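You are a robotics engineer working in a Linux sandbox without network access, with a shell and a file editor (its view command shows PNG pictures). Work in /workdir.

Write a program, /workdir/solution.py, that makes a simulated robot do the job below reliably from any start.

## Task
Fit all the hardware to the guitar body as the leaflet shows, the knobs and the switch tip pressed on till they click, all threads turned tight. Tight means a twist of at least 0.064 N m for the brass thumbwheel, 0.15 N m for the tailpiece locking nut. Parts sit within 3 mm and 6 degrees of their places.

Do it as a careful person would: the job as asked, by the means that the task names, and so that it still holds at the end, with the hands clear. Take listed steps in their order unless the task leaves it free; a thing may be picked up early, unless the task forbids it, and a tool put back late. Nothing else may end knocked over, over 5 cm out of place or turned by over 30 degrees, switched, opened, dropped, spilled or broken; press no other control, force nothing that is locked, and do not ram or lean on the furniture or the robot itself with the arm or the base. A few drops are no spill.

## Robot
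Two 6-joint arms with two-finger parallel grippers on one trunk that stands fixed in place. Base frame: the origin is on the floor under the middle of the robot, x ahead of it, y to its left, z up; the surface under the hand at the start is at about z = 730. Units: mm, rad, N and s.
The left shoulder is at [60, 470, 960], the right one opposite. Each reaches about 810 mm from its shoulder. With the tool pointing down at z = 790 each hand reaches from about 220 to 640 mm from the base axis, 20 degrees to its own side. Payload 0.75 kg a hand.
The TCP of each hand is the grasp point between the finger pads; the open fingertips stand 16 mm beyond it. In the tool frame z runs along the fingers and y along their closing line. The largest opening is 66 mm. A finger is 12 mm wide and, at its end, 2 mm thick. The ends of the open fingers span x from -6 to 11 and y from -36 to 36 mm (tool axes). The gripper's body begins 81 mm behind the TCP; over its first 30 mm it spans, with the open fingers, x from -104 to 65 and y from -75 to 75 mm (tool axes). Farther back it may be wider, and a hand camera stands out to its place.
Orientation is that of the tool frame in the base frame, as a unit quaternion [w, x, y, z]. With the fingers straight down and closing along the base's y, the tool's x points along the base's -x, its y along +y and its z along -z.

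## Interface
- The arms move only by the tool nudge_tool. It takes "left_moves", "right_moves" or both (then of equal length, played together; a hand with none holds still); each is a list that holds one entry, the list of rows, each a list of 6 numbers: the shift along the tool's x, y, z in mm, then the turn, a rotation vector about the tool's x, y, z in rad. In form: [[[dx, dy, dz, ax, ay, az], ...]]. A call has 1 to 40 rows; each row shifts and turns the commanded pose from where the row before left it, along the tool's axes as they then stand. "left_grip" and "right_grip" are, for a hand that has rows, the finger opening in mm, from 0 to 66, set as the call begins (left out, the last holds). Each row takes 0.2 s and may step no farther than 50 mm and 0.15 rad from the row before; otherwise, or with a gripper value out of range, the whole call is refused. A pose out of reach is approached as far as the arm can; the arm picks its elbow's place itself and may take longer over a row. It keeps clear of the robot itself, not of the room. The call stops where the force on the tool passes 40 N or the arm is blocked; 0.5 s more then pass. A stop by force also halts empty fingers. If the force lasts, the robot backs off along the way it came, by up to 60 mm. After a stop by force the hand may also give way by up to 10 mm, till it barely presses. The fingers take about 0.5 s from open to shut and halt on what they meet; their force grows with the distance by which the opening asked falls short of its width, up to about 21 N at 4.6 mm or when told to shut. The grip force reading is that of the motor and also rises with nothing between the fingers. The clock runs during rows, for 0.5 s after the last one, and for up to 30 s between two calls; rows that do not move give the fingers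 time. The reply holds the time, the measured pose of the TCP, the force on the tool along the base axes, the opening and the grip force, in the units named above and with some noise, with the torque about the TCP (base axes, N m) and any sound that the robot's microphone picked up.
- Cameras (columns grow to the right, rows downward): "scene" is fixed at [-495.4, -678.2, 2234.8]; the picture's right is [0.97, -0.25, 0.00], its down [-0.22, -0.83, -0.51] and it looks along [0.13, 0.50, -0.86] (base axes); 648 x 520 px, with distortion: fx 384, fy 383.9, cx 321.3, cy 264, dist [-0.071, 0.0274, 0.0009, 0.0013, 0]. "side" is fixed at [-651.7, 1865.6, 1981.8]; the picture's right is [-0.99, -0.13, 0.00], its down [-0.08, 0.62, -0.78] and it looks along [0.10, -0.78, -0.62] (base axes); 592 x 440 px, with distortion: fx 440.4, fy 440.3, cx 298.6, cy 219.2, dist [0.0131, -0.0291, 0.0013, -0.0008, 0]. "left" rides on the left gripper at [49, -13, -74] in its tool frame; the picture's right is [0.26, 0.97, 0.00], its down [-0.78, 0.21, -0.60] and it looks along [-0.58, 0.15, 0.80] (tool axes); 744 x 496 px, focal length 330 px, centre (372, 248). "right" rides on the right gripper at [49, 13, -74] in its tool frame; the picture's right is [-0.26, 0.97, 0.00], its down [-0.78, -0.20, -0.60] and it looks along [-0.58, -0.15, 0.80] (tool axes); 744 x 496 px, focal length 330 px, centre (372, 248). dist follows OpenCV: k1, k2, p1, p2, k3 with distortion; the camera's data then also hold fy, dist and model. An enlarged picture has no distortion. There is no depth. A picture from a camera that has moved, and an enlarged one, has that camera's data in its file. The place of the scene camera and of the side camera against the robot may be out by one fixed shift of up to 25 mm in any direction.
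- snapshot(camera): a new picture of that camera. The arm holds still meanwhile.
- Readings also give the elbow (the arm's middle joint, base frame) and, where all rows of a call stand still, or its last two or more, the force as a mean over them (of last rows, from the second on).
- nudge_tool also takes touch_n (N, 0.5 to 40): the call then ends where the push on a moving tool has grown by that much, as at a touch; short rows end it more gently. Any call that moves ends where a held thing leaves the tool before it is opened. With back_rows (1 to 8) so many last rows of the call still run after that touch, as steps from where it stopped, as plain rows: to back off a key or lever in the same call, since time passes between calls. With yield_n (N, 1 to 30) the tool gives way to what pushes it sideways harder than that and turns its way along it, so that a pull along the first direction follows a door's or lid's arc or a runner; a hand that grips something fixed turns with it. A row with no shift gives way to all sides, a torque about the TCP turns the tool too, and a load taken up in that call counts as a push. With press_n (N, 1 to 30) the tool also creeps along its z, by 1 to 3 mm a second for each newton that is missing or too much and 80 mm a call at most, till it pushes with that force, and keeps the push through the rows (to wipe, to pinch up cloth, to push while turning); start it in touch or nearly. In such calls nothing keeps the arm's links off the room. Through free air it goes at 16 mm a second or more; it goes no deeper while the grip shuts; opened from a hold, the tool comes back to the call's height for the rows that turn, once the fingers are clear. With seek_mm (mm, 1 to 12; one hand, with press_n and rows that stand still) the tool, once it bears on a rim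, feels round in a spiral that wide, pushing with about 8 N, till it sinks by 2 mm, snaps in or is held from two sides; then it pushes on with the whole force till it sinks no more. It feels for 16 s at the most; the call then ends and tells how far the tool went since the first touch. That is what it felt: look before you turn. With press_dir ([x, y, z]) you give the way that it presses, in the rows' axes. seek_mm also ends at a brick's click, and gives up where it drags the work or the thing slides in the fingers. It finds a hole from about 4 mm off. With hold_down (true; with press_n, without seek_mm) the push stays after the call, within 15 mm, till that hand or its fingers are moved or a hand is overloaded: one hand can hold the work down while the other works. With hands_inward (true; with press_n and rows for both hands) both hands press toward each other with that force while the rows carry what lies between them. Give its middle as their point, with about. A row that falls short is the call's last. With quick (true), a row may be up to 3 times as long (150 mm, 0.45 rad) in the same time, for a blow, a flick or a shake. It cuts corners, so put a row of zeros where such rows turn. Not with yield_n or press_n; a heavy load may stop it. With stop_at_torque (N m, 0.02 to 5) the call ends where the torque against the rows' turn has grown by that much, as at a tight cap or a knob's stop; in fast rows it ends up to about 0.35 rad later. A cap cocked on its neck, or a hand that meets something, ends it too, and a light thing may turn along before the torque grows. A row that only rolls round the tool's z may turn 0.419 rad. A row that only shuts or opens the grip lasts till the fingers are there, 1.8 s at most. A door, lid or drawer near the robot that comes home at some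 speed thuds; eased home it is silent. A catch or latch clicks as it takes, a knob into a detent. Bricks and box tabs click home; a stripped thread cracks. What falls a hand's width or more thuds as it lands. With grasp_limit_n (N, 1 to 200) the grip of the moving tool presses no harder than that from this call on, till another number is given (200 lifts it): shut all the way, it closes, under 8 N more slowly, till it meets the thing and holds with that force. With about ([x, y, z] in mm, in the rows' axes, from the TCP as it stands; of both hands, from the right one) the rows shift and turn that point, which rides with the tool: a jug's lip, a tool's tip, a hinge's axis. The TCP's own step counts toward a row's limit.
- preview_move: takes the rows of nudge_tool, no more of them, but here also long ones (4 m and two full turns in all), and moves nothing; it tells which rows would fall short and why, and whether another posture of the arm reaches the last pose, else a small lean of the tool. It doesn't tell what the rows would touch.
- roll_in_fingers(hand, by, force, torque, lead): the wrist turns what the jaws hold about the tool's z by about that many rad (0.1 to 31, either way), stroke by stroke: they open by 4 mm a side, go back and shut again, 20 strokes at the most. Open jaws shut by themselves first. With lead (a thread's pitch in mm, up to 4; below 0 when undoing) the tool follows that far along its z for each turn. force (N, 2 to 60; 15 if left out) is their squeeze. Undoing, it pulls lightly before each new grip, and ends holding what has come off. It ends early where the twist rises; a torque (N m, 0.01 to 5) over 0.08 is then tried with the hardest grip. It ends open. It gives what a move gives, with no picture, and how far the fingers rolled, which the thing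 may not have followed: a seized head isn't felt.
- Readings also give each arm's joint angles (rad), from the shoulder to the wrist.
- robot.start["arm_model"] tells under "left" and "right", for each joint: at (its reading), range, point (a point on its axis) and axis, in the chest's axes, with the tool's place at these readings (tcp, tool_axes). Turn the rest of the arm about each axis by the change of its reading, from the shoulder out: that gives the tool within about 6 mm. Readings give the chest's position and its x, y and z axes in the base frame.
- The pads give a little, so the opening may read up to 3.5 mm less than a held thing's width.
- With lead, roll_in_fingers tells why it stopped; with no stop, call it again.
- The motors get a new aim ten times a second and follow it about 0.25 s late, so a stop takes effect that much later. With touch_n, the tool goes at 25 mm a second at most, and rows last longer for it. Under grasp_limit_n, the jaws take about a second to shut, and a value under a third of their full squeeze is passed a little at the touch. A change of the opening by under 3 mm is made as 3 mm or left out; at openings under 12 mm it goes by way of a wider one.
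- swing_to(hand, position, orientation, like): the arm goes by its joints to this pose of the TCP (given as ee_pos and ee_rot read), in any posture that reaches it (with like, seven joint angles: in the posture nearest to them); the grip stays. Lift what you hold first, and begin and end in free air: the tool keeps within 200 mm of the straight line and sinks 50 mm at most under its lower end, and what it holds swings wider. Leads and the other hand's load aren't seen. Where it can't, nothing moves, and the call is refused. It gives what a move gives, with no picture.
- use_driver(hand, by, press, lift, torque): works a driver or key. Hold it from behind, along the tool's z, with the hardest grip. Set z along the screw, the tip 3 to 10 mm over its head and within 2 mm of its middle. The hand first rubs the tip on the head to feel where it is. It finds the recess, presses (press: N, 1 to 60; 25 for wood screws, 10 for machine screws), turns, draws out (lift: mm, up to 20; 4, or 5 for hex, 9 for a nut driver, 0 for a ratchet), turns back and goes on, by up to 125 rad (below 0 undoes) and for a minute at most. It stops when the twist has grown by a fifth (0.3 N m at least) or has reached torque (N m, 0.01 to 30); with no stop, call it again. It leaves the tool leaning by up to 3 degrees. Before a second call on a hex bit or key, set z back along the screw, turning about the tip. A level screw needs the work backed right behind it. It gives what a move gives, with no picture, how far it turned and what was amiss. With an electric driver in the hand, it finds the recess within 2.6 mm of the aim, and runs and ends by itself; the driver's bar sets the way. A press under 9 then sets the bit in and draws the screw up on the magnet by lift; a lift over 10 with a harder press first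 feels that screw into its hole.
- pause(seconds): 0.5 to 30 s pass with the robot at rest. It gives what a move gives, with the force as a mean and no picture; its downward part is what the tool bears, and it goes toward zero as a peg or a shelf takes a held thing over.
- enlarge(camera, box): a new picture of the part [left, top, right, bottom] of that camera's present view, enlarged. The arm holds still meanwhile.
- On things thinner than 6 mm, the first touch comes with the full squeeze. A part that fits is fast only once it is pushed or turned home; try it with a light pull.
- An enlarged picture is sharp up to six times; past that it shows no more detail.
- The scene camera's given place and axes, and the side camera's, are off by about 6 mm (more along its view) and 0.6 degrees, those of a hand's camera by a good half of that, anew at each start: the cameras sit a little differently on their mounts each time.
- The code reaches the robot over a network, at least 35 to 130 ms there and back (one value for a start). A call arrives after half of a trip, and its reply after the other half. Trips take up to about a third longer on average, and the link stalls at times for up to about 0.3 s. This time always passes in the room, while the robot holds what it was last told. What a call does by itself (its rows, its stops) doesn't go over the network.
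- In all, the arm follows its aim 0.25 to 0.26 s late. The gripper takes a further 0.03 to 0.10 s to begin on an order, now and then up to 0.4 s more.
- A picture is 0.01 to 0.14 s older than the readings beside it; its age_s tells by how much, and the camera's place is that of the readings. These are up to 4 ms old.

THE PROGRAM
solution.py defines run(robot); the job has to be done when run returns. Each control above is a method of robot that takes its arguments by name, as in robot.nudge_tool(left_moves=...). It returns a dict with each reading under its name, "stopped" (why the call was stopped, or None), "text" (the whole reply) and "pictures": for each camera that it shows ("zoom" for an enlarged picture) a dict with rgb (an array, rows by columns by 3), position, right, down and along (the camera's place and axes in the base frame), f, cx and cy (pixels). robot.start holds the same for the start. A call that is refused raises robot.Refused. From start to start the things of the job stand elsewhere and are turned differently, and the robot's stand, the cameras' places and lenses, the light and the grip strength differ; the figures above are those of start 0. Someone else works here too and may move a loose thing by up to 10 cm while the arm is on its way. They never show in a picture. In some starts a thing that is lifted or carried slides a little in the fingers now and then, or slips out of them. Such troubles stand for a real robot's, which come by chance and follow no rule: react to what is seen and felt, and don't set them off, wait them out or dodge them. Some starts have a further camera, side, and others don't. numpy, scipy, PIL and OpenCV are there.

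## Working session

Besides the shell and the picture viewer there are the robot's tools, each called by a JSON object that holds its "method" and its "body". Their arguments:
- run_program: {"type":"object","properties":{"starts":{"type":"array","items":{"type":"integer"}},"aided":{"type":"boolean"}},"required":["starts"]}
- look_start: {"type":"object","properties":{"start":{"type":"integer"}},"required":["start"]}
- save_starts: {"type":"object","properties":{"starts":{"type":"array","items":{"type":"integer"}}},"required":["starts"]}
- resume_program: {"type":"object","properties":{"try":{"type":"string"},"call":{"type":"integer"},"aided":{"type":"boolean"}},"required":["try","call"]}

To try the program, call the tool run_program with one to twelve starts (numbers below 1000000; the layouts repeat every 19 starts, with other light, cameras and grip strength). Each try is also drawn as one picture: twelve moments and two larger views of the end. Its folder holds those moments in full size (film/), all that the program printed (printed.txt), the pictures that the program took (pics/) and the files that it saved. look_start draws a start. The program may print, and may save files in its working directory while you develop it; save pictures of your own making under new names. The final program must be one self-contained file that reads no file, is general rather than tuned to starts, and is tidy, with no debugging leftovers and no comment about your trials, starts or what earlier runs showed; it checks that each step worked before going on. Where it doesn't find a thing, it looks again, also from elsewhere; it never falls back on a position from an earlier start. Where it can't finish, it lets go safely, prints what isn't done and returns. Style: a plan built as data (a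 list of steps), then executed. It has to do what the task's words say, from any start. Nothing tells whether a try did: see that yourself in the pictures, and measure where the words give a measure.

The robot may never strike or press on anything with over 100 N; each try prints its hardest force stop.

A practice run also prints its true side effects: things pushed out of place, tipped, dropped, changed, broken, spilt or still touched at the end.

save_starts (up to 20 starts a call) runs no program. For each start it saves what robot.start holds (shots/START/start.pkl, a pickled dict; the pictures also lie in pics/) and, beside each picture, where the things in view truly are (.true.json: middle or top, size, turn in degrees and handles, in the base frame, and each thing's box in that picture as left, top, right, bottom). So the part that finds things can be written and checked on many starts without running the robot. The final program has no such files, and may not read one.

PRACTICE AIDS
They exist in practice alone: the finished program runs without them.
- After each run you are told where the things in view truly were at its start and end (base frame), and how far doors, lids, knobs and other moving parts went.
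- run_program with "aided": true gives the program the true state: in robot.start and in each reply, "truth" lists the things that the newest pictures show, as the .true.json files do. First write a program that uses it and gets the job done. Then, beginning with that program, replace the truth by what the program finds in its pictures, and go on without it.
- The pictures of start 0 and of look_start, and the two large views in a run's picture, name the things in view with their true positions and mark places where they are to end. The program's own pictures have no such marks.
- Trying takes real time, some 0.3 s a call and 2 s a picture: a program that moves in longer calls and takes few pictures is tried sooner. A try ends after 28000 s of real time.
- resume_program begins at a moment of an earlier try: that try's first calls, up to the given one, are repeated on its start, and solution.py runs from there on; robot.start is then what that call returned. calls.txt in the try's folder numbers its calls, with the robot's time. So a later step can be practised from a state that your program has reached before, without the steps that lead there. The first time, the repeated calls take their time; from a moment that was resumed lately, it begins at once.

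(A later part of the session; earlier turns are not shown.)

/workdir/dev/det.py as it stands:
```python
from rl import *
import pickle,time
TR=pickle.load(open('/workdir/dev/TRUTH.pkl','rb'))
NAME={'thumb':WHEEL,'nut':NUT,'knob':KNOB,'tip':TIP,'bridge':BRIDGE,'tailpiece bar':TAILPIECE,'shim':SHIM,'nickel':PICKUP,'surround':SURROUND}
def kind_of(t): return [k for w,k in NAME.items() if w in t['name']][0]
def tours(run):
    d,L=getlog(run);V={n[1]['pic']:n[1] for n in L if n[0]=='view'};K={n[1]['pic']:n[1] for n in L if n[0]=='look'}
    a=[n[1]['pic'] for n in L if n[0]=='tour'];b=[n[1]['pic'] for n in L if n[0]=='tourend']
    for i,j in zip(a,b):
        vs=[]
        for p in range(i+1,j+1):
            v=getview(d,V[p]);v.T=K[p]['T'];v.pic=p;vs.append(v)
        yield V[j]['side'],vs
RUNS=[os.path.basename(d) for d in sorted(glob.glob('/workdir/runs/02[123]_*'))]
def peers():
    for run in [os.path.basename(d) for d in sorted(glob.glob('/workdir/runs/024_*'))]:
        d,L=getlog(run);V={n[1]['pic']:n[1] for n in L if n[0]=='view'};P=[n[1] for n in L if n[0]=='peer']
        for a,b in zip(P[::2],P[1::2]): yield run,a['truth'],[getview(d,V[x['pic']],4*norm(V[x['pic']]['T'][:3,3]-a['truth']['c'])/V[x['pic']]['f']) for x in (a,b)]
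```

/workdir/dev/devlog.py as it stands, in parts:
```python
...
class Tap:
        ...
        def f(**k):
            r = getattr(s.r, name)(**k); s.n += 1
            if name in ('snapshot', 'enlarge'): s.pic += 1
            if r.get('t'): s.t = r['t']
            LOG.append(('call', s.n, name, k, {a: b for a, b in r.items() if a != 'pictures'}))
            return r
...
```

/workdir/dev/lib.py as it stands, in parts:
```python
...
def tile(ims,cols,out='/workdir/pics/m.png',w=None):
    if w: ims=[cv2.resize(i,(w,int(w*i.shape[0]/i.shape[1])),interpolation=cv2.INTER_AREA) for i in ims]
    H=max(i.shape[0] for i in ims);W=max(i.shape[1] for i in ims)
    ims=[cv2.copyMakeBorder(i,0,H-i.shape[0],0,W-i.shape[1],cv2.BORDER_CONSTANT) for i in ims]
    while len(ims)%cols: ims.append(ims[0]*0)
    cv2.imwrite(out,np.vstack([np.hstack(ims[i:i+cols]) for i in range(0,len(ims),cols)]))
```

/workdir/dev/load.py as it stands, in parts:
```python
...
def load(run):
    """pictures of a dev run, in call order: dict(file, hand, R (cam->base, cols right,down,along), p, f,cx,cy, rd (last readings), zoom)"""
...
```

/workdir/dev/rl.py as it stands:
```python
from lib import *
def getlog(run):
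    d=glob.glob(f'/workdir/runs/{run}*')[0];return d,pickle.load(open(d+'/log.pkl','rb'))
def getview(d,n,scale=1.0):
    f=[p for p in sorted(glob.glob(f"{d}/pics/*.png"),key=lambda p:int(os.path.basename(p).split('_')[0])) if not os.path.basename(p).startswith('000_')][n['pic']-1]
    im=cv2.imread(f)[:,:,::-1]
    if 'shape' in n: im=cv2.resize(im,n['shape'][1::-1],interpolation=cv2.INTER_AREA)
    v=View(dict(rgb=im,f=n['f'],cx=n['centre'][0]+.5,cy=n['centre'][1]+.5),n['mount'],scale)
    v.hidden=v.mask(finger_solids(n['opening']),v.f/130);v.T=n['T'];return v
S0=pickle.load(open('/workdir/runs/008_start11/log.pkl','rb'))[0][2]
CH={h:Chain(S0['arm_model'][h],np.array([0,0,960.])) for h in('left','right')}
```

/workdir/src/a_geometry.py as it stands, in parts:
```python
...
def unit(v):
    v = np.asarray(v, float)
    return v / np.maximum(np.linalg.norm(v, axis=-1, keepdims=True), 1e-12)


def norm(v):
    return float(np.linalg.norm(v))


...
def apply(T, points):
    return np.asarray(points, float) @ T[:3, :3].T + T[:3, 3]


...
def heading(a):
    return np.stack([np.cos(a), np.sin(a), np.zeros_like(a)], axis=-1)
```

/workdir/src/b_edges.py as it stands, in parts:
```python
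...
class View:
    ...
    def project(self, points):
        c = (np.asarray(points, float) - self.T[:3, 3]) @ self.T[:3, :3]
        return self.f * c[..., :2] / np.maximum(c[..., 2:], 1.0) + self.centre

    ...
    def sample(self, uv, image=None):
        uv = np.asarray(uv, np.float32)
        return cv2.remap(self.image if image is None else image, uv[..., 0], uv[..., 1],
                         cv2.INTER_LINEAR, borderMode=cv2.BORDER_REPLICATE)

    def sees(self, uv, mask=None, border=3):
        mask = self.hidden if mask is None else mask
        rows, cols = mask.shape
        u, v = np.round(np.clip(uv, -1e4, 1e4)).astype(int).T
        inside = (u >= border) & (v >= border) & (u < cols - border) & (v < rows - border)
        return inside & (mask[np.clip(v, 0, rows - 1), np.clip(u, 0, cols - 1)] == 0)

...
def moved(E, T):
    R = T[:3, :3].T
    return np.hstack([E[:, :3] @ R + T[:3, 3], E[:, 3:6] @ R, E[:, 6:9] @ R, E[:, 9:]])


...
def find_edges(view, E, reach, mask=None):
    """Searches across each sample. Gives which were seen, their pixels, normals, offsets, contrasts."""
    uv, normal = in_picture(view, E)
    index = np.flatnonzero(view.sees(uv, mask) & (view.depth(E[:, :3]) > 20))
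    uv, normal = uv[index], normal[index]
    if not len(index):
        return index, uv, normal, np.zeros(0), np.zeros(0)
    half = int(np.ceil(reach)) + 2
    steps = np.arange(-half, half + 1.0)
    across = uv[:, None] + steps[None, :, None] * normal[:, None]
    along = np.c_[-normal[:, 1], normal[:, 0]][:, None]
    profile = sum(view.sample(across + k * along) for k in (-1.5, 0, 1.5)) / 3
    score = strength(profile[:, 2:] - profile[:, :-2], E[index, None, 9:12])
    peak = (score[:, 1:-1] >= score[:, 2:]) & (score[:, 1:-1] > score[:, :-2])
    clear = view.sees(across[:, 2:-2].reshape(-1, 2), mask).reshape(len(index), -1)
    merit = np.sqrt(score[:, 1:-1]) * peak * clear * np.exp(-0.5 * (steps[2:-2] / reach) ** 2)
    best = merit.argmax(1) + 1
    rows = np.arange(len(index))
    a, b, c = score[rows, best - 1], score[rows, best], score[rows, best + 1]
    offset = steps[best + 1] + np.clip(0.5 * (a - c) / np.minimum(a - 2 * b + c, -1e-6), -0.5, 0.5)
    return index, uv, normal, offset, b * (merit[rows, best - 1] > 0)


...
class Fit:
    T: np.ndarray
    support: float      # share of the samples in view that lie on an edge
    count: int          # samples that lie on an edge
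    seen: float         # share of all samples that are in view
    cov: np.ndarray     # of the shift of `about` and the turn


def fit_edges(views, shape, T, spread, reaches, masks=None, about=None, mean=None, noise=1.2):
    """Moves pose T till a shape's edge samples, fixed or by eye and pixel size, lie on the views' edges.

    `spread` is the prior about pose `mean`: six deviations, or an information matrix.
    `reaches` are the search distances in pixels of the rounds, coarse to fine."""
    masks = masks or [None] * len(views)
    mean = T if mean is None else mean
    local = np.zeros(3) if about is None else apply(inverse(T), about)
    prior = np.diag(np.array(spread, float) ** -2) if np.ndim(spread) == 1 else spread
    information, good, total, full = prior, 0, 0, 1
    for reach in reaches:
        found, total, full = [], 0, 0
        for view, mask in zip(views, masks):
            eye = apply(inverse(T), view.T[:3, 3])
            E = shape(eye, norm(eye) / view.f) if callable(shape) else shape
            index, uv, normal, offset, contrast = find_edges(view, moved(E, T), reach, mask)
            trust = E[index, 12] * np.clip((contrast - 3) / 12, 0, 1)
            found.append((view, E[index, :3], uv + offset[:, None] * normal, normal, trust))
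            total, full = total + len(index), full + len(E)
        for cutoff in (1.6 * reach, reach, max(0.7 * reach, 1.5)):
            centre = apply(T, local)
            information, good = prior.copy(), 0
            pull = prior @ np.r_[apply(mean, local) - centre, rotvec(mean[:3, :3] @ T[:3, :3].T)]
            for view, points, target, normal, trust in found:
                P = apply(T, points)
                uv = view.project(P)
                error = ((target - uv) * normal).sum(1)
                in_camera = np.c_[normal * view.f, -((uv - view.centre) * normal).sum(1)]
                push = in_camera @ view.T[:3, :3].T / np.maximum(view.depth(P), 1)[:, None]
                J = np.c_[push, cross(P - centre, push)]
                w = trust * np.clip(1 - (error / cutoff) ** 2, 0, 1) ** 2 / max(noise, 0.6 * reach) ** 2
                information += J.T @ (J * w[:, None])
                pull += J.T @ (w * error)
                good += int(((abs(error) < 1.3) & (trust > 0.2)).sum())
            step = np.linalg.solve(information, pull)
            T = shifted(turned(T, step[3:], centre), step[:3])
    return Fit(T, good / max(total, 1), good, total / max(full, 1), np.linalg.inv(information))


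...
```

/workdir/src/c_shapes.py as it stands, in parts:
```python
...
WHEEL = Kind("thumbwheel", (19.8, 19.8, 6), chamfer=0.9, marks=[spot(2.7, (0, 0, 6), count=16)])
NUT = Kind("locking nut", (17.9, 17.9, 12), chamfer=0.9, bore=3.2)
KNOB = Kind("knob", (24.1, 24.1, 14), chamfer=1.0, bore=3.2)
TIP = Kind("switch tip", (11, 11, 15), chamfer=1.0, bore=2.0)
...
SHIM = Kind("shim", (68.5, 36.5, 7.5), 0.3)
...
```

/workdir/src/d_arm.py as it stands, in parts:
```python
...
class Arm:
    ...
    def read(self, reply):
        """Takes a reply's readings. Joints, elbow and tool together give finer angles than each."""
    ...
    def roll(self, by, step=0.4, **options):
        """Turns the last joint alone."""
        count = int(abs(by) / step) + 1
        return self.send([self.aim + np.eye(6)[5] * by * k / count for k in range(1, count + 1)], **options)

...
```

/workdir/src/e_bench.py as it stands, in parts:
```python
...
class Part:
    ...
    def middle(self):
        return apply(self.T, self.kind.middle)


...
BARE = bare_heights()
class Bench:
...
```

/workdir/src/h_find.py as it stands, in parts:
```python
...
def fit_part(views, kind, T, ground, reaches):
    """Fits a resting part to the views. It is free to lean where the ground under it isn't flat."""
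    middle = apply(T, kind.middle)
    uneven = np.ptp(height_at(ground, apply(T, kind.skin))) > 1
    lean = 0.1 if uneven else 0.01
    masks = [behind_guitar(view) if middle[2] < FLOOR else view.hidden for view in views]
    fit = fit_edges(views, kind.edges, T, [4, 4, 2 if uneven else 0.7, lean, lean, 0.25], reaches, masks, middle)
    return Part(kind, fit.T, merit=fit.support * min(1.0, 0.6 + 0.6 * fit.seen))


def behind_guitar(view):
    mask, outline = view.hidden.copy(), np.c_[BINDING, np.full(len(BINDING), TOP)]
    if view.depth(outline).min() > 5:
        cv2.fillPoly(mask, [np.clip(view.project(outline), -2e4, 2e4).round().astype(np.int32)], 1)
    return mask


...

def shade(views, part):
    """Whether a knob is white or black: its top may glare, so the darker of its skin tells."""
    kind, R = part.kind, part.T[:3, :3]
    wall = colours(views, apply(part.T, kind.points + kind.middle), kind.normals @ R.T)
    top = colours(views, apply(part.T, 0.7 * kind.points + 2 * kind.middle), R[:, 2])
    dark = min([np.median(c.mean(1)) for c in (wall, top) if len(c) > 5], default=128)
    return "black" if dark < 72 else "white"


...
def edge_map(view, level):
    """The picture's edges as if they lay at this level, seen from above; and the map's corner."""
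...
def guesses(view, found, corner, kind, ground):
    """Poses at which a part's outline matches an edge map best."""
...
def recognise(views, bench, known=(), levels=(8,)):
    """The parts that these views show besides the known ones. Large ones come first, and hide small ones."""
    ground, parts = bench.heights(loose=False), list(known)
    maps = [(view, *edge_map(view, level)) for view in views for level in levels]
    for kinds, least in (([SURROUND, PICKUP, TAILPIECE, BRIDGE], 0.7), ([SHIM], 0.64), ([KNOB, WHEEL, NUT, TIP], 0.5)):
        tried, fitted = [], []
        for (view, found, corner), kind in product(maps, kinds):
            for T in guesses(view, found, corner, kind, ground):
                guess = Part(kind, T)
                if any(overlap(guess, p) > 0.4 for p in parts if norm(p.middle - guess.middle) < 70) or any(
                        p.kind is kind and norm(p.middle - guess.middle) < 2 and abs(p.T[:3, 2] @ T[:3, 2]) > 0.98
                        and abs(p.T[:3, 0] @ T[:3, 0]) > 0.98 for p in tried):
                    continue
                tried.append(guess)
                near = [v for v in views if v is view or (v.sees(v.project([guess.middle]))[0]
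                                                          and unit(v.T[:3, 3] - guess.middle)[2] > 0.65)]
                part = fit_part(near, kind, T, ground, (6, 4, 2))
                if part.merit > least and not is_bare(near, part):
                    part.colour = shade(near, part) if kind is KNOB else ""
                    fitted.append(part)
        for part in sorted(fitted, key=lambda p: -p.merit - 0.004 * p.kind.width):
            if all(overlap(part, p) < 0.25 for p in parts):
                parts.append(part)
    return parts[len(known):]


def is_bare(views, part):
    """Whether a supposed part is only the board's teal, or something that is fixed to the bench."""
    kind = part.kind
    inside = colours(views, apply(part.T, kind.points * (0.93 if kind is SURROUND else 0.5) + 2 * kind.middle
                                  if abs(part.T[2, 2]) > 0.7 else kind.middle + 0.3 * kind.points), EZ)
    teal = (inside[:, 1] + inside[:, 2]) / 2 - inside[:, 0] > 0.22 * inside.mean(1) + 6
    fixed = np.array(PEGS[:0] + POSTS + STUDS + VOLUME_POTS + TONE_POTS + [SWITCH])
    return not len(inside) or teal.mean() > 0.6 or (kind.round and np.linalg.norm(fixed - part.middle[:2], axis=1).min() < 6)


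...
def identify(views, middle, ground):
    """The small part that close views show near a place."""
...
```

```bash
cd /workdir; python3 - <<'E'
s=open('src/h_find.py').read()
s=s.replace('''    return Part(kind, fit.T, merit=fit.support * min(1.0, 0.6 + 0.6 * fit.seen))
''','''    part = Part(kind, fit.T, merit=fit.support * min(1.0, 0.6 + 0.6 * fit.seen))
    if kind is TIP:
        part.merit -= np.clip(6 * (streaks(views, part) - 0.03), 0, 0.3)
    return part
''')
s=s.replace('''def shade(''','''def streaks(views, part):
    """How streaky a round part's wall is; the nuts are knurled, the switch tip is smooth."""
    out, found = heading(np.arange(32) * np.pi / 16), [0.0]
    for view in views:
        uv = view.project(apply(part.T, out * part.kind.width / 2 + part.kind.middle))
        facing = view.sees(uv) & (out @ part.T[:3, :3].T @ unit(view.T[:3, 3] - part.middle) > 0.6)
        grey = view.sample(uv[None])[0].mean(1)
        found += list((abs(2 * grey - np.roll(grey, 1) - np.roll(grey, -1)) / (grey + 30))[facing])
    return np.mean(found)


def shade(''').replace("PEGS[:0] + ","")
open('src/h_find.py','w').write(s)
E
cat > /tmp/v.py <<'E'
from det import *
for run,t,vs in peers():
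    if 'knob' in t['name']: continue
    p=identify(vs,t['c']+np.random.uniform(-3,3,3),BARE); o=max((q for q in p.all if q.kind is TIP),key=lambda q:q.merit)
    print(t['name'][:6],p.kind.name[:4],'%.2f tip %.2f streak %.3f'%(p.merit,o.merit,streaks(vs,o)),end=' | ')
E
cat > /tmp/t.py <<'E'
from det import *
import sys
cv2.setNumThreads(1)
for run in (RUNS+[os.path.basename(d) for d in sorted(glob.glob('/workdir/runs/024_*'))])[int(sys.argv[1])::2]:
    s=int(run.split('start')[1])%19
    for side,vs in tours(run):
        t0=time.time();P=recognise(vs,Bench());t0=time.time()-t0;out=[]
        for t in TR[s]:
            if (t['c'][1]>0)!=(side=='left') or (run<'024' and 0<t['c'][1]<200): continue
            m=[p for p in P if norm(p.middle-t['c'])<9]
            if not m: out.append('MISS %s %s'%(t['name'][:14],t['c'])); continue
            p=m[0];P.remove(p)
            if p.kind is not kind_of(t) or (p.colour and p.colour not in t['name']) or p.merit<0.62 or norm(p.middle-t['c'])>3: out.append('%s=%s%s %.2f e%.0f'%(t['name'][:14],p.colour,p.kind.name[:4],p.merit,norm(p.middle-t['c'])))
        out+=['FP %s %s %.2f'%(p.kind.name[:4],p.middle.astype(int),p.merit) for p in P if (p.middle[1]>0)==(side=='left')]
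        if out: print(run[-2:],side[0],'%.0fs'%t0,'; '.join(out))
E
cd dev; PYTHONPATH=$PYTHONPATH:. python3 /tmp/v.py; echo; export OMP_NUM_THREADS=1 OPENBLAS_NUM_THREADS=1; (PYTHONPATH=$PYTHONPATH:. python3 /tmp/t.py 0 >/tmp/o0 &  PYTHONPATH=$PYTHONPATH:. python3 /tmp/t.py 1 >/tmp/o1; wait); cat /tmp/o0 /tmp/o1 | cut -c1-260
```

```text
tailpi lock 0.69 tip 0.60 streak 0.012 | switch swit 0.86 tip 0.86 streak 0.035 | switch swit 0.58 tip 0.58 streak 0.024 | tailpi lock 0.81 tip 0.54 streak 0.026 | switch swit 0.64 tip 0.64 streak 0.037 | tailpi lock 0.91 tip 0.64 streak 0.022 | switch swit 0.92 tip 0.92 streak 0.024 | tailpi lock 0.79 tip 0.53 streak 0.013 | switch swit 0.84 tip 0.84 streak 0.014 | tailpi lock 0.73 tip 0.19 streak 0.084 | switch swit 0.79 tip 0.79 streak 0.036 | 
t3 l 11s FP knob [-179  192    3] 0.98; FP lock [111 270  14] 0.71; FP knob [107 319  17] 0.59; FP swit [110 255   8] 0.59; FP swit [-51 377   0] 0.59; FP lock [109 305   9] 0.53; FP lock [-179  209    0] 0.51; FP swit [ 98 256  12] 0.53
t3 r 10s FP lock [ 141 -362    7] 0.61; FP lock [ -19 -166   50] 0.55; FP lock [  93 -194   48] 0.52
19 l 12s FP lock [110 269  16] 0.67; FP knob [-144  120   55] 0.61; FP knob [102 317  17] 0.59; FP swit [ 72 267  14] 0.62; FP knob [-190  145    3] 0.54; FP swit [110 305   8] 0.58; FP swit [110 255   7] 0.58; FP swit [ 94 305   8] 0.52
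19 r 11s FP lock [  87 -363   11] 0.75; FP lock [  67 -363   10] 0.72; FP lock [ 152 -325    9] 0.61; FP lock [ 140 -362    8] 0.55; FP lock [-204 -187    0] 0.54; FP lock [ -28 -138   47] 0.54; FP lock [-111 -142   51] 0.53; FP lock [ 152 -359    7] 0.52
21 l 14s FP knob [102 263  19] 0.74; FP knob [166 239   3] 0.67; FP knob [-133  379    1] 0.66; FP knob [102 317  17] 0.62; FP knob [-229  262   -2] 0.61; FP lock [-144  122   51] 0.61; FP swit [ 71 314  15] 0.59; FP swit [110 274   6] 0.58; FP lock [-70 186  
21 r 12s maple pickup s=shim 0.86 e3; FP lock [ 138 -363    7] 0.65; FP knob [-185 -416    2] 0.62; FP lock [  72 -363    7] 0.63; FP swit [-167 -410   -3] 0.64; FP lock [  93 -363    7] 0.58; FP knob [ 122 -364    9] 0.55; FP swit [ 211 -470   -1] 0.53
25 l 18s white volume k=whiteknob 0.52 e1; MISS black tone kno [ 31. 388.  -2.]; FP lock [165 148   3] 0.66; FP swit [ 33 236  11] 0.62; FP knob [-172  253    7] 0.56; FP knob [ 35 194  55] 0.53; FP lock [ 96 301   9] 0.56; FP lock [ 80 182  50] 0.54; FP knob 
25 r 13s FP swit [ 128 -494   -1] 0.67; FP lock [ 100 -363    7] 0.60; FP lock [ 138 -362    9] 0.58; FP knob [-115 -114   54] 0.53; FP knob [ 119 -162   53] 0.52
27 l 11s black tone kno=blackknob 0.76 e3; FP knob [-181  270    6] 0.65; FP swit [111 256  10] 0.66; FP knob [107 318  15] 0.58; FP lock [112 278   7] 0.58; FP lock [ 70 274  14] 0.54; FP lock [ 98 269  14] 0.53; FP swit [134 497  -2] 0.53; FP swit [-207  315
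27 r 14s FP knob [  96 -363   11] 0.72; FP knob [ 126 -363   12] 0.71; FP knob [  72 -363   10] 0.70; FP lock [  27 -167   50] 0.65; FP lock [  19 -189   47] 0.60; FP lock [-114 -111   50] 0.57; FP knob [   8 -359   12] 0.51; FP swit [ 141 -284   12] 0.55; FP 
29 l 11s tailpiece lock=swit 0.64 e6; FP shim [104 283  11] 0.64; FP knob [-184  116   -1] 0.96; FP knob [-48 190  53] 0.59; FP swit [-91 374  -1] 0.61; FP swit [111 324   5] 0.59; FP swit [-225  107   -1] 0.56
29 r 13s FP knob [ 123 -363   11] 0.77; FP knob [  71 -363   12] 0.73; FP knob [  93 -363   11] 0.65; FP knob [-206 -178    3] 0.59; FP knob [ -31 -377    3] 0.53; FP swit [  71 -284   10] 0.51
31 l 12s FP knob [102 314  18] 0.76; FP swit [-204  307   -4] 0.67; FP knob [112 283  12] 0.56; FP swit [ 94 255   8] 0.61; FP lock [114 254  13] 0.56; FP knob [-181  263    6] 0.53; FP lock [-175  339    0] 0.55; FP lock [114 302   8] 0.55; FP knob [148 255  
31 r 13s FP swit [ 129 -496   -1] 0.74; FP lock [  72 -362    7] 0.61; FP lock [  71 -172   51] 0.53
33 l 19s tailpiece lock=swit 0.63 e2; FP lock [-228  296    0] 0.75; FP swit [155 497  -3] 0.76; FP knob [102 269  18] 0.67; FP lock [164 147   4] 0.65; FP lock [136 495   0] 0.64; FP swit [ 99 255   7] 0.66; FP lock [176 495   0] 0.62; FP lock [ 99 316  15] 0
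35 l 8s MISS white volume k [-63. 385.  -2.]; FP lock [110 320  16] 0.84; FP lock [110 271  13] 0.81; FP lock [-206  309    0] 0.63; FP lock [-178  273    3] 0.62; FP swit [-203  324   -3] 0.63; FP knob [113 299  10] 0.54; FP swit [132 497  -3] 0.57; FP knob [
35 r 10s FP lock [-204 -292    0] 0.56; FP swit [ 126 -495   -1] 0.58; FP knob [ 131 -361   12] 0.51; FP lock [  83 -191   48] 0.51
37 l 15s tailpiece lock=lock 0.71 e4; FP knob [-184  170   -1] 0.79; FP knob [101 263  20] 0.72; FP swit [156 497  -3] 0.77; FP knob [101 311  20] 0.69; FP lock [164 154   4] 0.71; FP lock [ 25 377  -1] 0.68; FP lock [176 495   0] 0.64; FP lock [137 495   0] 0
37 r 8s FP knob [-205 -315    3] 0.61; FP lock [ 140 -362    8] 0.57; FP lock [ 154 -269    8] 0.50
43 l 16s FP knob [107 270  17] 0.59; FP lock [-41 386   0] 0.61; FP swit [-44 375   1] 0.63; FP knob [-139  139   54] 0.57; FP knob [166 107   4] 0.54; FP knob [-145  122   53] 0.52; FP lock [-14 395   0] 0.52; FP lock [-29 379   0] 0.52; FP swit [ -6 377   0]
45 l 21s FP swit [-204  158   -3] 0.79; FP lock [-178   71    3] 0.72; FP swit [ -8 375  -1] 0.64; FP lock [110 319  15] 0.59; FP knob [-207  135   -2] 0.55; FP lock [ 98 269  13] 0.57; FP swit [111 305   5] 0.59; FP lock [110 260  11] 0.56; FP swit [-18 375  
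52 l 18s FP shim [106 284   8] 0.67; FP knob [166  30   3] 0.60; FP knob [166 156   4] 0.58; FP knob [-127  156   54] 0.54; FP lock [107 168  47] 0.57; FP knob [-231   33    3] 0.53; FP swit [ 90 244   7] 0.58; FP knob [-140  136   54] 0.51; FP knob [-209   29
56 l 21s FP lock [-179  153   -2] 0.56; FP knob [166  36   1] 0.52; FP swit [-168  373    1] 0.57; FP knob [151  21  14] 0.51; FP lock [ 26 377   0] 0.51
t5 l 12s FP swit [-32 380  -3] 0.71; FP lock [110 270  11] 0.67; FP knob [ 51 191  54] 0.62; FP knob [113 298   8] 0.61; FP lock [110 318  12] 0.63; FP lock [ 35 193  50] 0.60; FP swit [-203  320   -3] 0.57; FP swit [112 255   8] 0.56; FP lock [ 70 312  17] 0.
t5 r 11s FP knob [  72 -363   11] 0.73; FP knob [ 133 -363   10] 0.71; FP knob [ 137 -377    2] 0.71; FP lock [ 106 -363    7] 0.63; FP knob [-232 -112    3] 0.56
20 l 13s FP knob [-180  180    3] 0.91; FP swit [-229  297   -3] 0.74; FP lock [109 319   8] 0.66; FP knob [-227  264   -2] 0.60; FP knob [-176  148    3] 0.60; FP knob [102 271  18] 0.59; FP swit [140 496  -3] 0.61; FP swit [ 95 315  11] 0.59; FP lock [145 24
20 r 12s FP lock [ 106 -363   10] 0.76; FP lock [-206 -276    0] 0.67; FP lock [ 131 -362    8] 0.64; FP lock [-230 -211    0] 0.61; FP lock [  87 -363    8] 0.59; FP lock [  72 -363    8] 0.59; FP swit [ 208 -492   -2] 0.56; FP swit [-123 -121   46] 0.52; FP 
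23 l 17s FP lock [-203  236    0] 0.60; FP knob [ 97 303  17] 0.57; FP swit [-231  214   -3] 0.61; FP swit [ 33 237  12] 0.60; FP lock [-178  359    0] 0.55; FP swit [-237  305   -3] 0.54
23 r 13s FP swit [-242 -136   -3] 0.82; FP swit [-175 -260    3] 0.61; FP knob [-141 -379    6] 0.54; FP lock [ 152 -263    9] 0.55; FP lock [-115 -108   50] 0.55; FP lock [  28 -182   48] 0.53; FP lock [ 152 -247    9] 0.50
26 l 13s FP lock [ 99 270  15] 0.68; FP lock [ -7 375   1] 0.57; FP swit [ 98 257  12] 0.54
28 l 15s FP lock [ 97 301   9] 0.63; FP knob [101 314  20] 0.56; FP lock [ 99 268  16] 0.58; FP lock [-192  172    0] 0.53; FP knob [-182  181    3] 0.51; FP swit [-171  375   -2] 0.55
28 r 13s FP lock [ 207 -319    0] 0.60; FP lock [ -26 -173   47] 0.53; FP swit [ 143 -283   10] 0.54; FP swit [-206 -289   -3] 0.51
30 l 14s tailpiece lock=lock 0.59 e0; MISS white volume k [-134.  342.    7.]; FP knob [-180   97    3] 0.95; FP swit [-90 385  -3] 0.78; FP lock [206 495   0] 0.68; FP swit [-225  185   -1] 0.70; FP knob [-56 192  54] 0.65; FP lock [-143  126   50] 0.64; FP k
30 r 11s FP lock [-114 -105   51] 0.57
32 l 17s FP knob [-186  189    0] 0.86; FP knob [-231  334   -1] 0.64; FP knob [-231  308    2] 0.59; FP knob [-227  238    3] 0.56; FP lock [ 99 270  13] 0.56; FP knob [102 312  18] 0.51; FP swit [-233  270   -3] 0.56; FP swit [ 33 236  11] 0.56
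32 r 16s FP knob [-206 -177    2] 0.72; FP knob [-206 -199    3] 0.59; FP swit [ 212 -473   -1] 0.56; FP knob [ 133 -361   12] 0.50; FP lock [  25 -173   48] 0.53; FP lock [  20 -189   47] 0.52; FP lock [  46 -153   48] 0.52; FP lock [ 152 -341    9] 0.52; FP 
34 l 12s FP lock [ 99 269  15] 0.87; FP lock [110 313  18] 0.77; FP lock [-225  244    0] 0.70; FP lock [-227  333   -2] 0.62; FP swit [110 255   7] 0.64; FP swit [110 274   6] 0.62; FP knob [-228  225   -2] 0.55; FP knob [105 326  10] 0.54; FP swit [-220  254
34 r 12s FP lock [ 208 -488    0] 0.68; FP knob [  76 -363   10] 0.63; FP swit [ 134 -496   -1] 0.64; FP swit [ -72 -377   -1] 0.62
36 l 12s FP swit [-61 368   6] 0.95; FP lock [ 99 269  15] 0.83; FP knob [101 312  22] 0.75; FP lock [-237  310   -3] 0.67; FP swit [110 274   6] 0.60; FP knob [-189  180    3] 0.54; FP swit [ 30 245   8] 0.59; FP swit [110 255   8] 0.58; FP knob [-172  267   
36 r 11s FP knob [  72 -364    8] 0.64; FP swit [-121 -386    0] 0.59; FP knob [  91 -363   11] 0.53; FP lock [ 127 -499    0] 0.54; FP swit [  44 -158   49] 0.55; FP lock [  36 -379   -3] 0.52; FP swit [-105 -380   -4] 0.54; FP lock [ 136 -367    5] 0.51; FP 
40 l 20s FP swit [-128  384   -3] 0.89; FP knob [-139  136   55] 0.64; FP knob [166 123   4] 0.63; FP knob [-205  260    3] 0.62; FP knob [166 185   4] 0.60; FP knob [-128  155   54] 0.58; FP knob [-192   64    3] 0.56; FP lock [-204  240    0] 0.57; FP lock [
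44 l 14s MISS black tone kno [ 31. 388.  -2.]; FP knob [100 319  19] 0.74; FP swit [132 496  -3] 0.75; FP lock [ 98 302   9] 0.67; FP knob [-189  135    2] 0.63; FP lock [ 98 269  13] 0.61; FP lock [-211  101    0] 0.61; FP lock [-222  153   -3] 0.58; FP knob 
48 l 19s tailpiece lock=whiteknob 0.51 e4; FP knob [-209   15    3] 0.61; FP knob [107 255  12] 0.58; FP swit [104 305   7] 0.60; FP swit [-177  102    0] 0.60; FP knob [166 149   1] 0.53; FP knob [101 326  11] 0.53; FP knob [167 185   2] 0.53; FP knob [165 11
55 l 21s tailpiece lock=lock 0.62 e0; white volume k=whiteknob 0.54 e1; FP swit [-62 368   5] 0.86; FP lock [101 317  16] 0.72; FP knob [106 261  18] 0.69; FP knob [166 129   4] 0.63; FP lock [-175  348    0] 0.65; FP knob [166 148   2] 0.62; FP swit [133 497 
```

```bash
cd /workdir; python3 - <<'E'
s=open('src/b_edges.py').read()
s=s.replace('''    """Searches across each sample. Gives which were seen, their pixels, normals, offsets, contrasts."""''','''    """Searches across each sample. Gives which were seen, the edges' pixels, normals and contrasts,
    and whether each edge runs the way it should."""''')
s=s.replace("        return index, uv, normal, np.zeros(0), np.zeros(0)","        return index, uv, normal, np.zeros(0), np.zeros(0, bool)")
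s=s.replace('''    return index, uv, normal, offset, b * (merit[rows, best - 1] > 0)
''','''    at = (uv + offset[:, None] * normal)[:, None]
    askew = np.linalg.norm(view.sample(at + 1.5 * along) - view.sample(at - 1.5 * along), axis=-1)[:, 0] / 1.5
    return index, at[:, 0], normal, b * (merit[rows, best - 1] > 0), askew < 0.42 * b
''')
s=s.replace('''            index, uv, normal, offset, contrast = find_edges(view, moved(E, T), reach, mask)''','''            index, target, normal, contrast, aligned = find_edges(view, moved(E, T), reach, mask)''')
s=s.replace("found.append((view, E[index, :3], uv + offset[:, None] * normal, normal, trust))","found.append((view, E[index, :3], target, normal, trust, aligned))")
s=s.replace("for view, points, target, normal, trust in found:","for view, points, target, normal, trust, aligned in found:")
s=s.replace("(trust > 0.2)).sum())","(trust > 0.2) & aligned).sum())")
open('src/b_edges.py','w').write(s)
s=open('src/h_find.py').read()
s=s.replace("([KNOB, WHEEL, NUT, TIP], 0.5)","([KNOB, WHEEL, NUT, TIP], 0.35)").replace("BRIDGE], 0.7), ([SHIM], 0.64)","BRIDGE], 0.6), ([SHIM], 0.6)")
s=s.replace("    if kind is TIP:\n        part.merit -= np.clip(6 * (streaks(views, part) - 0.03), 0, 0.3)\n","")
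a=s.index('def streaks'); b=s.index('def shade'); s=s[:a]+s[b:]
open('src/h_find.py','w').write(s)
E
cat > /tmp/t.py <<'E'
from det import *
import sys
cv2.setNumThreads(1);R=[]
for run in (RUNS[::2]+['023_start30','022_start29','023_start35']+[os.path.basename(d) for d in sorted(glob.glob('/workdir/runs/024_*'))])[int(sys.argv[1])::2]:
    s=int(run.split('start')[1])%19
    for side,vs in tours(run):
        t0=time.time();P=recognise(vs,Bench());t0=time.time()-t0
        for t in TR[s]:
            if (t['c'][1]>0)!=(side=='left'): continue
            m=sorted([p for p in P if norm(p.middle-t['c'])<9],key=lambda p:norm(p.middle-t['c']))
            if not m:
                if not (run<'024' and 0<t['c'][1]<200): R.append(('MISS',run[-2:],t['name'][:14],t['c'].astype(int).tolist(),0))
                continue
            p=m[0];P.remove(p)
            R.append(('OK' if p.kind is kind_of(t) and p.colour in t['name'] else 'WRONG',run[-2:],t['name'][:14],p.colour+p.kind.name[:4],round(p.merit,2)))
        R+=[('FP',run[-2:],p.kind.name[:4],p.middle.astype(int).tolist(),round(p.merit,2)) for p in P if (p.middle[1]>0)==(side=='left')]
pickle.dump(R,open('/tmp/o'+sys.argv[1],'wb'))
E
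cat > /tmp/u.py <<'E'
import pickle,numpy as np
R=pickle.load(open('/tmp/o0','rb'))+pickle.load(open('/tmp/o1','rb'))
for k in('MISS','WRONG'): print([r[1:] for r in R if r[0]==k])
for k in sorted({r[3] for r in R if r[0]=='OK'}): print(k,sorted(r[4] for r in R if r[0]=='OK' and r[3]==k)[:5],end='; ')
F=sorted([r[1:] for r in R if r[0]=='FP'],key=lambda r:-r[3]);print('\nFP',len(F),[sum(f[3]>x for f in F) for x in(.4,.45,.5)],F[:16])
E
cat > /tmp/v.py <<'E'
from det import *
M=[]
for run,t,vs in peers():
    p=identify(vs,t['c']+np.random.uniform(-3,3,3),BARE); o=max((q for q in p.all if q.kind is not kind_of(t)),key=lambda q:q.merit)
    M.append('%s%s %.2f/%.2f'%('' if p.kind is kind_of(t) else 'BAD',p.kind.name[:4],p.merit,o.merit))
print(sorted(M))
E
cd dev; PYTHONPATH=$PYTHONPATH:. python3 /tmp/v.py; export OMP_NUM_THREADS=1 OPENBLAS_NUM_THREADS=1; (PYTHONPATH=$PYTHONPATH:. python3 /tmp/t.py 0 &  PYTHONPATH=$PYTHONPATH:. python3 /tmp/t.py 1; wait); python3 /tmp/u.py
```

```text
['knob 0.62/0.37', 'knob 0.67/0.23', 'knob 0.74/0.26', 'knob 0.76/0.44', 'knob 0.78/0.21', 'knob 0.79/0.22', 'knob 0.80/0.21', 'knob 0.80/0.22', 'knob 0.81/0.28', 'knob 0.81/0.28', 'knob 0.82/0.24', 'knob 0.82/0.25', 'knob 0.83/0.22', 'knob 0.85/0.29', 'knob 0.86/0.21', 'knob 0.86/0.26', 'lock 0.36/0.35', 'lock 0.54/0.44', 'lock 0.61/0.34', 'lock 0.66/0.29', 'lock 0.66/0.32', 'swit 0.54/0.26', 'swit 0.56/0.21', 'swit 0.62/0.28', 'swit 0.69/0.36', 'swit 0.76/0.25', 'swit 0.83/0.31']
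[('35', 'white volume k', [-63, 385, -2], 0), ('35', 'white volume k', [-63, 385, -2], 0), ('25', 'black tone kno', [31, 388, -2], 0), ('29', 'tailpiece lock', [-23, 379, 1], 0), ('29', 'tailpiece lock', [-23, 379, 1], 0), ('44', 'black tone kno', [31, 388, -2], 0)]
[('30', 'white volume k', 'lock', 0.4), ('33', 'tailpiece lock', 'swit', 0.37), ('37', 'tailpiece lock', 'swit', 0.59)]
blackknob [0.49, 0.7, 0.76, 0.77, 0.79]; brid [0.74, 0.75, 0.75, 0.76, 0.76]; lock [0.36, 0.5, 0.52, 0.55, 0.58]; pick [0.66, 0.79, 0.82, 0.84, 0.85]; shim [0.76, 0.76, 0.76, 0.77, 0.77]; surr [0.85, 0.85, 0.86, 0.9, 0.9]; swit [0.54, 0.55, 0.58, 0.63, 0.65]; tail [0.92, 0.93, 0.93, 0.94, 0.95]; thum [0.75, 0.79, 0.82, 0.82, 0.82]; whiteknob [0.49, 0.5, 0.66, 0.68, 0.7]; 
FP 295 [181, 119, 70] [('40', 'swit', [-128, 384, -3], 0.74), ('29', 'knob', [116, -363, 12], 0.69), ('29', 'knob', [116, -363, 12], 0.69), ('19', 'lock', [95, -363, 12], 0.68), ('33', 'lock', [-228, 296, 0], 0.68), ('37', 'lock', [164, 154, 4], 0.68), ('55', 'swit', [-62, 368, 5], 0.68), ('33', 'swit', [155, 497, -3], 0.67), ('37', 'swit', [156, 497, -3], 0.67), ('29', 'knob', [71, -363, 12], 0.66), ('29', 'knob', [71, -363, 12], 0.66), ('37', 'swit', [99, 266, 8], 0.65), ('35', 'lock', [110, 271, 13], 0.63), ('35', 'lock', [110, 271, 13], 0.63), ('19', 'lock', [67, -363, 10], 0.63), ('27', 'knob', [72, -363, 10], 0.62)]
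```

```bash
cd /workdir; python3 - <<'E'
s=open('src/b_edges.py').read()
s=s.replace("    count: int          # samples that lie on an edge\n","    worst: float        # the same for the samples that run in the worst direction\n    count: int          # samples that lie on an edge\n")
s=s.replace("            information, good = prior.copy(), 0\n","            information, hits = prior.copy(), []\n")
s=s.replace("                good += int(((abs(error) < 1.3) & (trust > 0.2) & aligned).sum())\n","                hits.append(np.c_[unit(push[:, :2]), (abs(error) < 1.3) & (trust > 0.2) & aligned])\n")
s=s.replace("    information, good, total, full = prior, 0, 0, 1\n","")
s=s.replace("        found, total, full = [], 0, 0\n","        found, full = [], 1\n").replace("            total, full = total + len(index), full + len(E)\n","            full += len(E)\n")
s=s.replace("    return Fit(T, good / max(total, 1), good, total / max(full, 1), np.linalg.inv(information))","""    hits = np.vstack(hits)
    facing = (hits[:, :2] @ heading(np.arange(12) * np.pi / 12)[:, :2].T) ** 4
    return Fit(T, hits[:, 2].sum() / max(len(hits), 1), (hits[:, 2] @ facing / (facing.sum(0) + 0.1)).min(),
               int(hits[:, 2].sum()), len(hits) / full, np.linalg.inv(information))""")
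open('src/b_edges.py','w').write(s)
s=open('src/h_find.py').read()
s=s.replace("part = Part(kind, fit.T, merit=fit.support * min(1.0, 0.6 + 0.6 * fit.seen))\n    return part","return Part(kind, fit.T, merit=(fit.support + fit.worst) / 2 * min(1.0, 0.6 + 0.6 * fit.seen))")
s=s.replace("TIP], 0.35)","TIP], 0.25)").replace("BRIDGE], 0.6), ([SHIM], 0.6)","BRIDGE], 0.5), ([SHIM], 0.5)")
open('src/h_find.py','w').write(s)
E
cat > /tmp/w.py <<'E'
from det import *
ims=[]
for run,c in(('023_start35',(-63,385,-2)),('024_start44',(31,388,-2)),('023_start30',(-134,342,7))):
    vs=next(tours(run))[1];c=np.array(c,float)
    for v in vs:
        uv=v.project([c])
        if (abs(uv-(372,248))<(372,248)).all():
            im=v.rgb[:,:,::-1].copy();im[v.hidden>0]//=2;im[(behind_guitar(v)>0)&(v.hidden==0),2]=255
            ims.append(cv2.resize(cv2.getRectSubPix(im,(90,90),tuple(uv[0])),None,fx=2,fy=2))
            f,co=edge_map(v,8);G=[T for T in guesses(v,f,co,KNOB,BARE) if norm(apply(T,KNOB.middle)-c)<10]
            print(run[-2:],v.pic,[(apply(T,KNOB.middle).round().tolist(),round(fit_part([v],KNOB,T,BARE,(6,4,2)).merit,2)) for T in G])
tile(ims,8)
E
cd dev; PYTHONPATH=$PYTHONPATH:. python3 /tmp/w.py;  PYTHONPATH=$PYTHONPATH:. python3 /tmp/v.py; export OMP_NUM_THREADS=1 OPENBLAS_NUM_THREADS=1; (PYTHONPATH=$PYTHONPATH:. python3 /tmp/t.py 0 &  PYTHONPATH=$PYTHONPATH:. python3 /tmp/t.py 1; wait); python3 /tmp/u.py
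```

```text
35 6 [([-63.0, 385.0, -2.0], np.float64(0.79))]
35 7 [([-63.0, 386.0, -2.0], np.float64(0.78)), ([-64.0, 388.0, 3.0], np.float64(0.09))]
35 8 [([-63.0, 385.0, -2.0], np.float64(0.86))]
44 6 [([31.0, 387.0, -2.0], np.float64(0.84)), ([35.0, 383.0, 3.0], np.float64(0.26))]
44 8 [([29.0, 391.0, -2.0], np.float64(0.59)), ([27.0, 389.0, 3.0], np.float64(0.15))]
44 10 []
30 6 []
30 7 [([-134.0, 342.0, 7.0], np.float64(0.91)), ([-134.0, 339.0, 12.0], np.float64(0.16))]
30 8 [([-135.0, 341.0, 7.0], np.float64(0.04)), ([-137.0, 339.0, 12.0], np.float64(0.21))]
['BADswit 0.36/0.36', 'knob 0.58/0.19', 'knob 0.69/0.25', 'knob 0.70/0.19', 'knob 0.73/0.25', 'knob 0.75/0.14', 'knob 0.75/0.26', 'knob 0.76/0.21', 'knob 0.77/0.21', 'knob 0.78/0.16', 'knob 0.78/0.19', 'knob 0.79/0.17', 'knob 0.81/0.13', 'knob 0.81/0.26', 'knob 0.82/0.20', 'knob 0.83/0.20', 'knob 0.83/0.20', 'lock 0.52/0.39', 'lock 0.59/0.34', 'lock 0.62/0.28', 'lock 0.64/0.25', 'swit 0.47/0.21', 'swit 0.52/0.19', 'swit 0.57/0.25', 'swit 0.65/0.31', 'swit 0.74/0.31', 'swit 0.81/0.28']
[('35', 'white volume k', [-63, 385, -2], 0), ('35', 'white volume k', [-63, 385, -2], 0), ('25', 'black tone kno', [31, 388, -2], 0), ('44', 'black tone kno', [31, 388, -2], 0)]
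[('30', 'white volume k', 'lock', np.float64(0.32)), ('33', 'tailpiece lock', 'whiteknob', np.float64(0.3)), ('37', 'tailpiece lock', 'swit', np.float64(0.5))]
blackknob [np.float64(0.46), np.float64(0.62), np.float64(0.7), np.float64(0.73), np.float64(0.74)]; brid [np.float64(0.65), np.float64(0.65), np.float64(0.67), np.float64(0.68), np.float64(0.71)]; lock [np.float64(0.28), np.float64(0.28), np.float64(0.34), np.float64(0.48), np.float64(0.49)]; pick [np.float64(0.64), np.float64(0.77), np.float64(0.8), np.float64(0.81), np.float64(0.83)]; shim [np.float64(0.73), np.float64(0.73), np.float64(0.74), np.float64(0.74), np.float64(0.76)]; surr [np.float64(0.82), np.float64(0.82), np.float64(0.84), np.float64(0.89), np.float64(0.89)]; swit [np.float64(0.49), np.float64(0.49), np.float64(0.52), np.float64(0.59), np.float64(0.61)]; tail [np.float64(0.87), np.float64(0.88), np.float64(0.9), np.float64(0.9), np.float64(0.91)]; thum [np.float64(0.72), np.float64(0.74), np.float64(0.77), np.float64(0.78), np.float64(0.78)]; whiteknob [np.float64(0.45), np.float64(0.47), np.float64(0.63), np.float64(0.64), np.float64(0.67)]; 
FP 271 [np.int64(60), np.int64(40), np.int64(23)] [('40', 'swit', [-128, 384, -3], np.float64(0.72)), ('55', 'swit', [-62, 368, 5], np.float64(0.66)), ('33', 'swit', [155, 497, -3], np.float64(0.65)), ('37', 'swit', [156, 497, -3], np.float64(0.64)), ('37', 'swit', [99, 266, 8], np.float64(0.61)), ('33', 'lock', [-228, 296, 0], np.float64(0.6)), ('33', 'swit', [99, 266, 8], np.float64(0.58)), ('35', 'lock', [110, 271, 13], np.float64(0.56)), ('35', 'lock', [110, 271, 13], np.float64(0.56)), ('44', 'knob', [100, 319, 19], np.float64(0.55)), ('44', 'swit', [132, 496, -3], np.float64(0.55)), ('31', 'knob', [102, 314, 18], np.float64(0.53)), ('55', 'knob', [106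, 261, 18], np.float64(0.53)), ('27', 'swit', [111, 256, 10], np.float64(0.52)), ('35', 'lock', [110, 320, 16], np.float64(0.52)), ('30', 'knob', [102, 269, 16], np.float64(0.52))]
```

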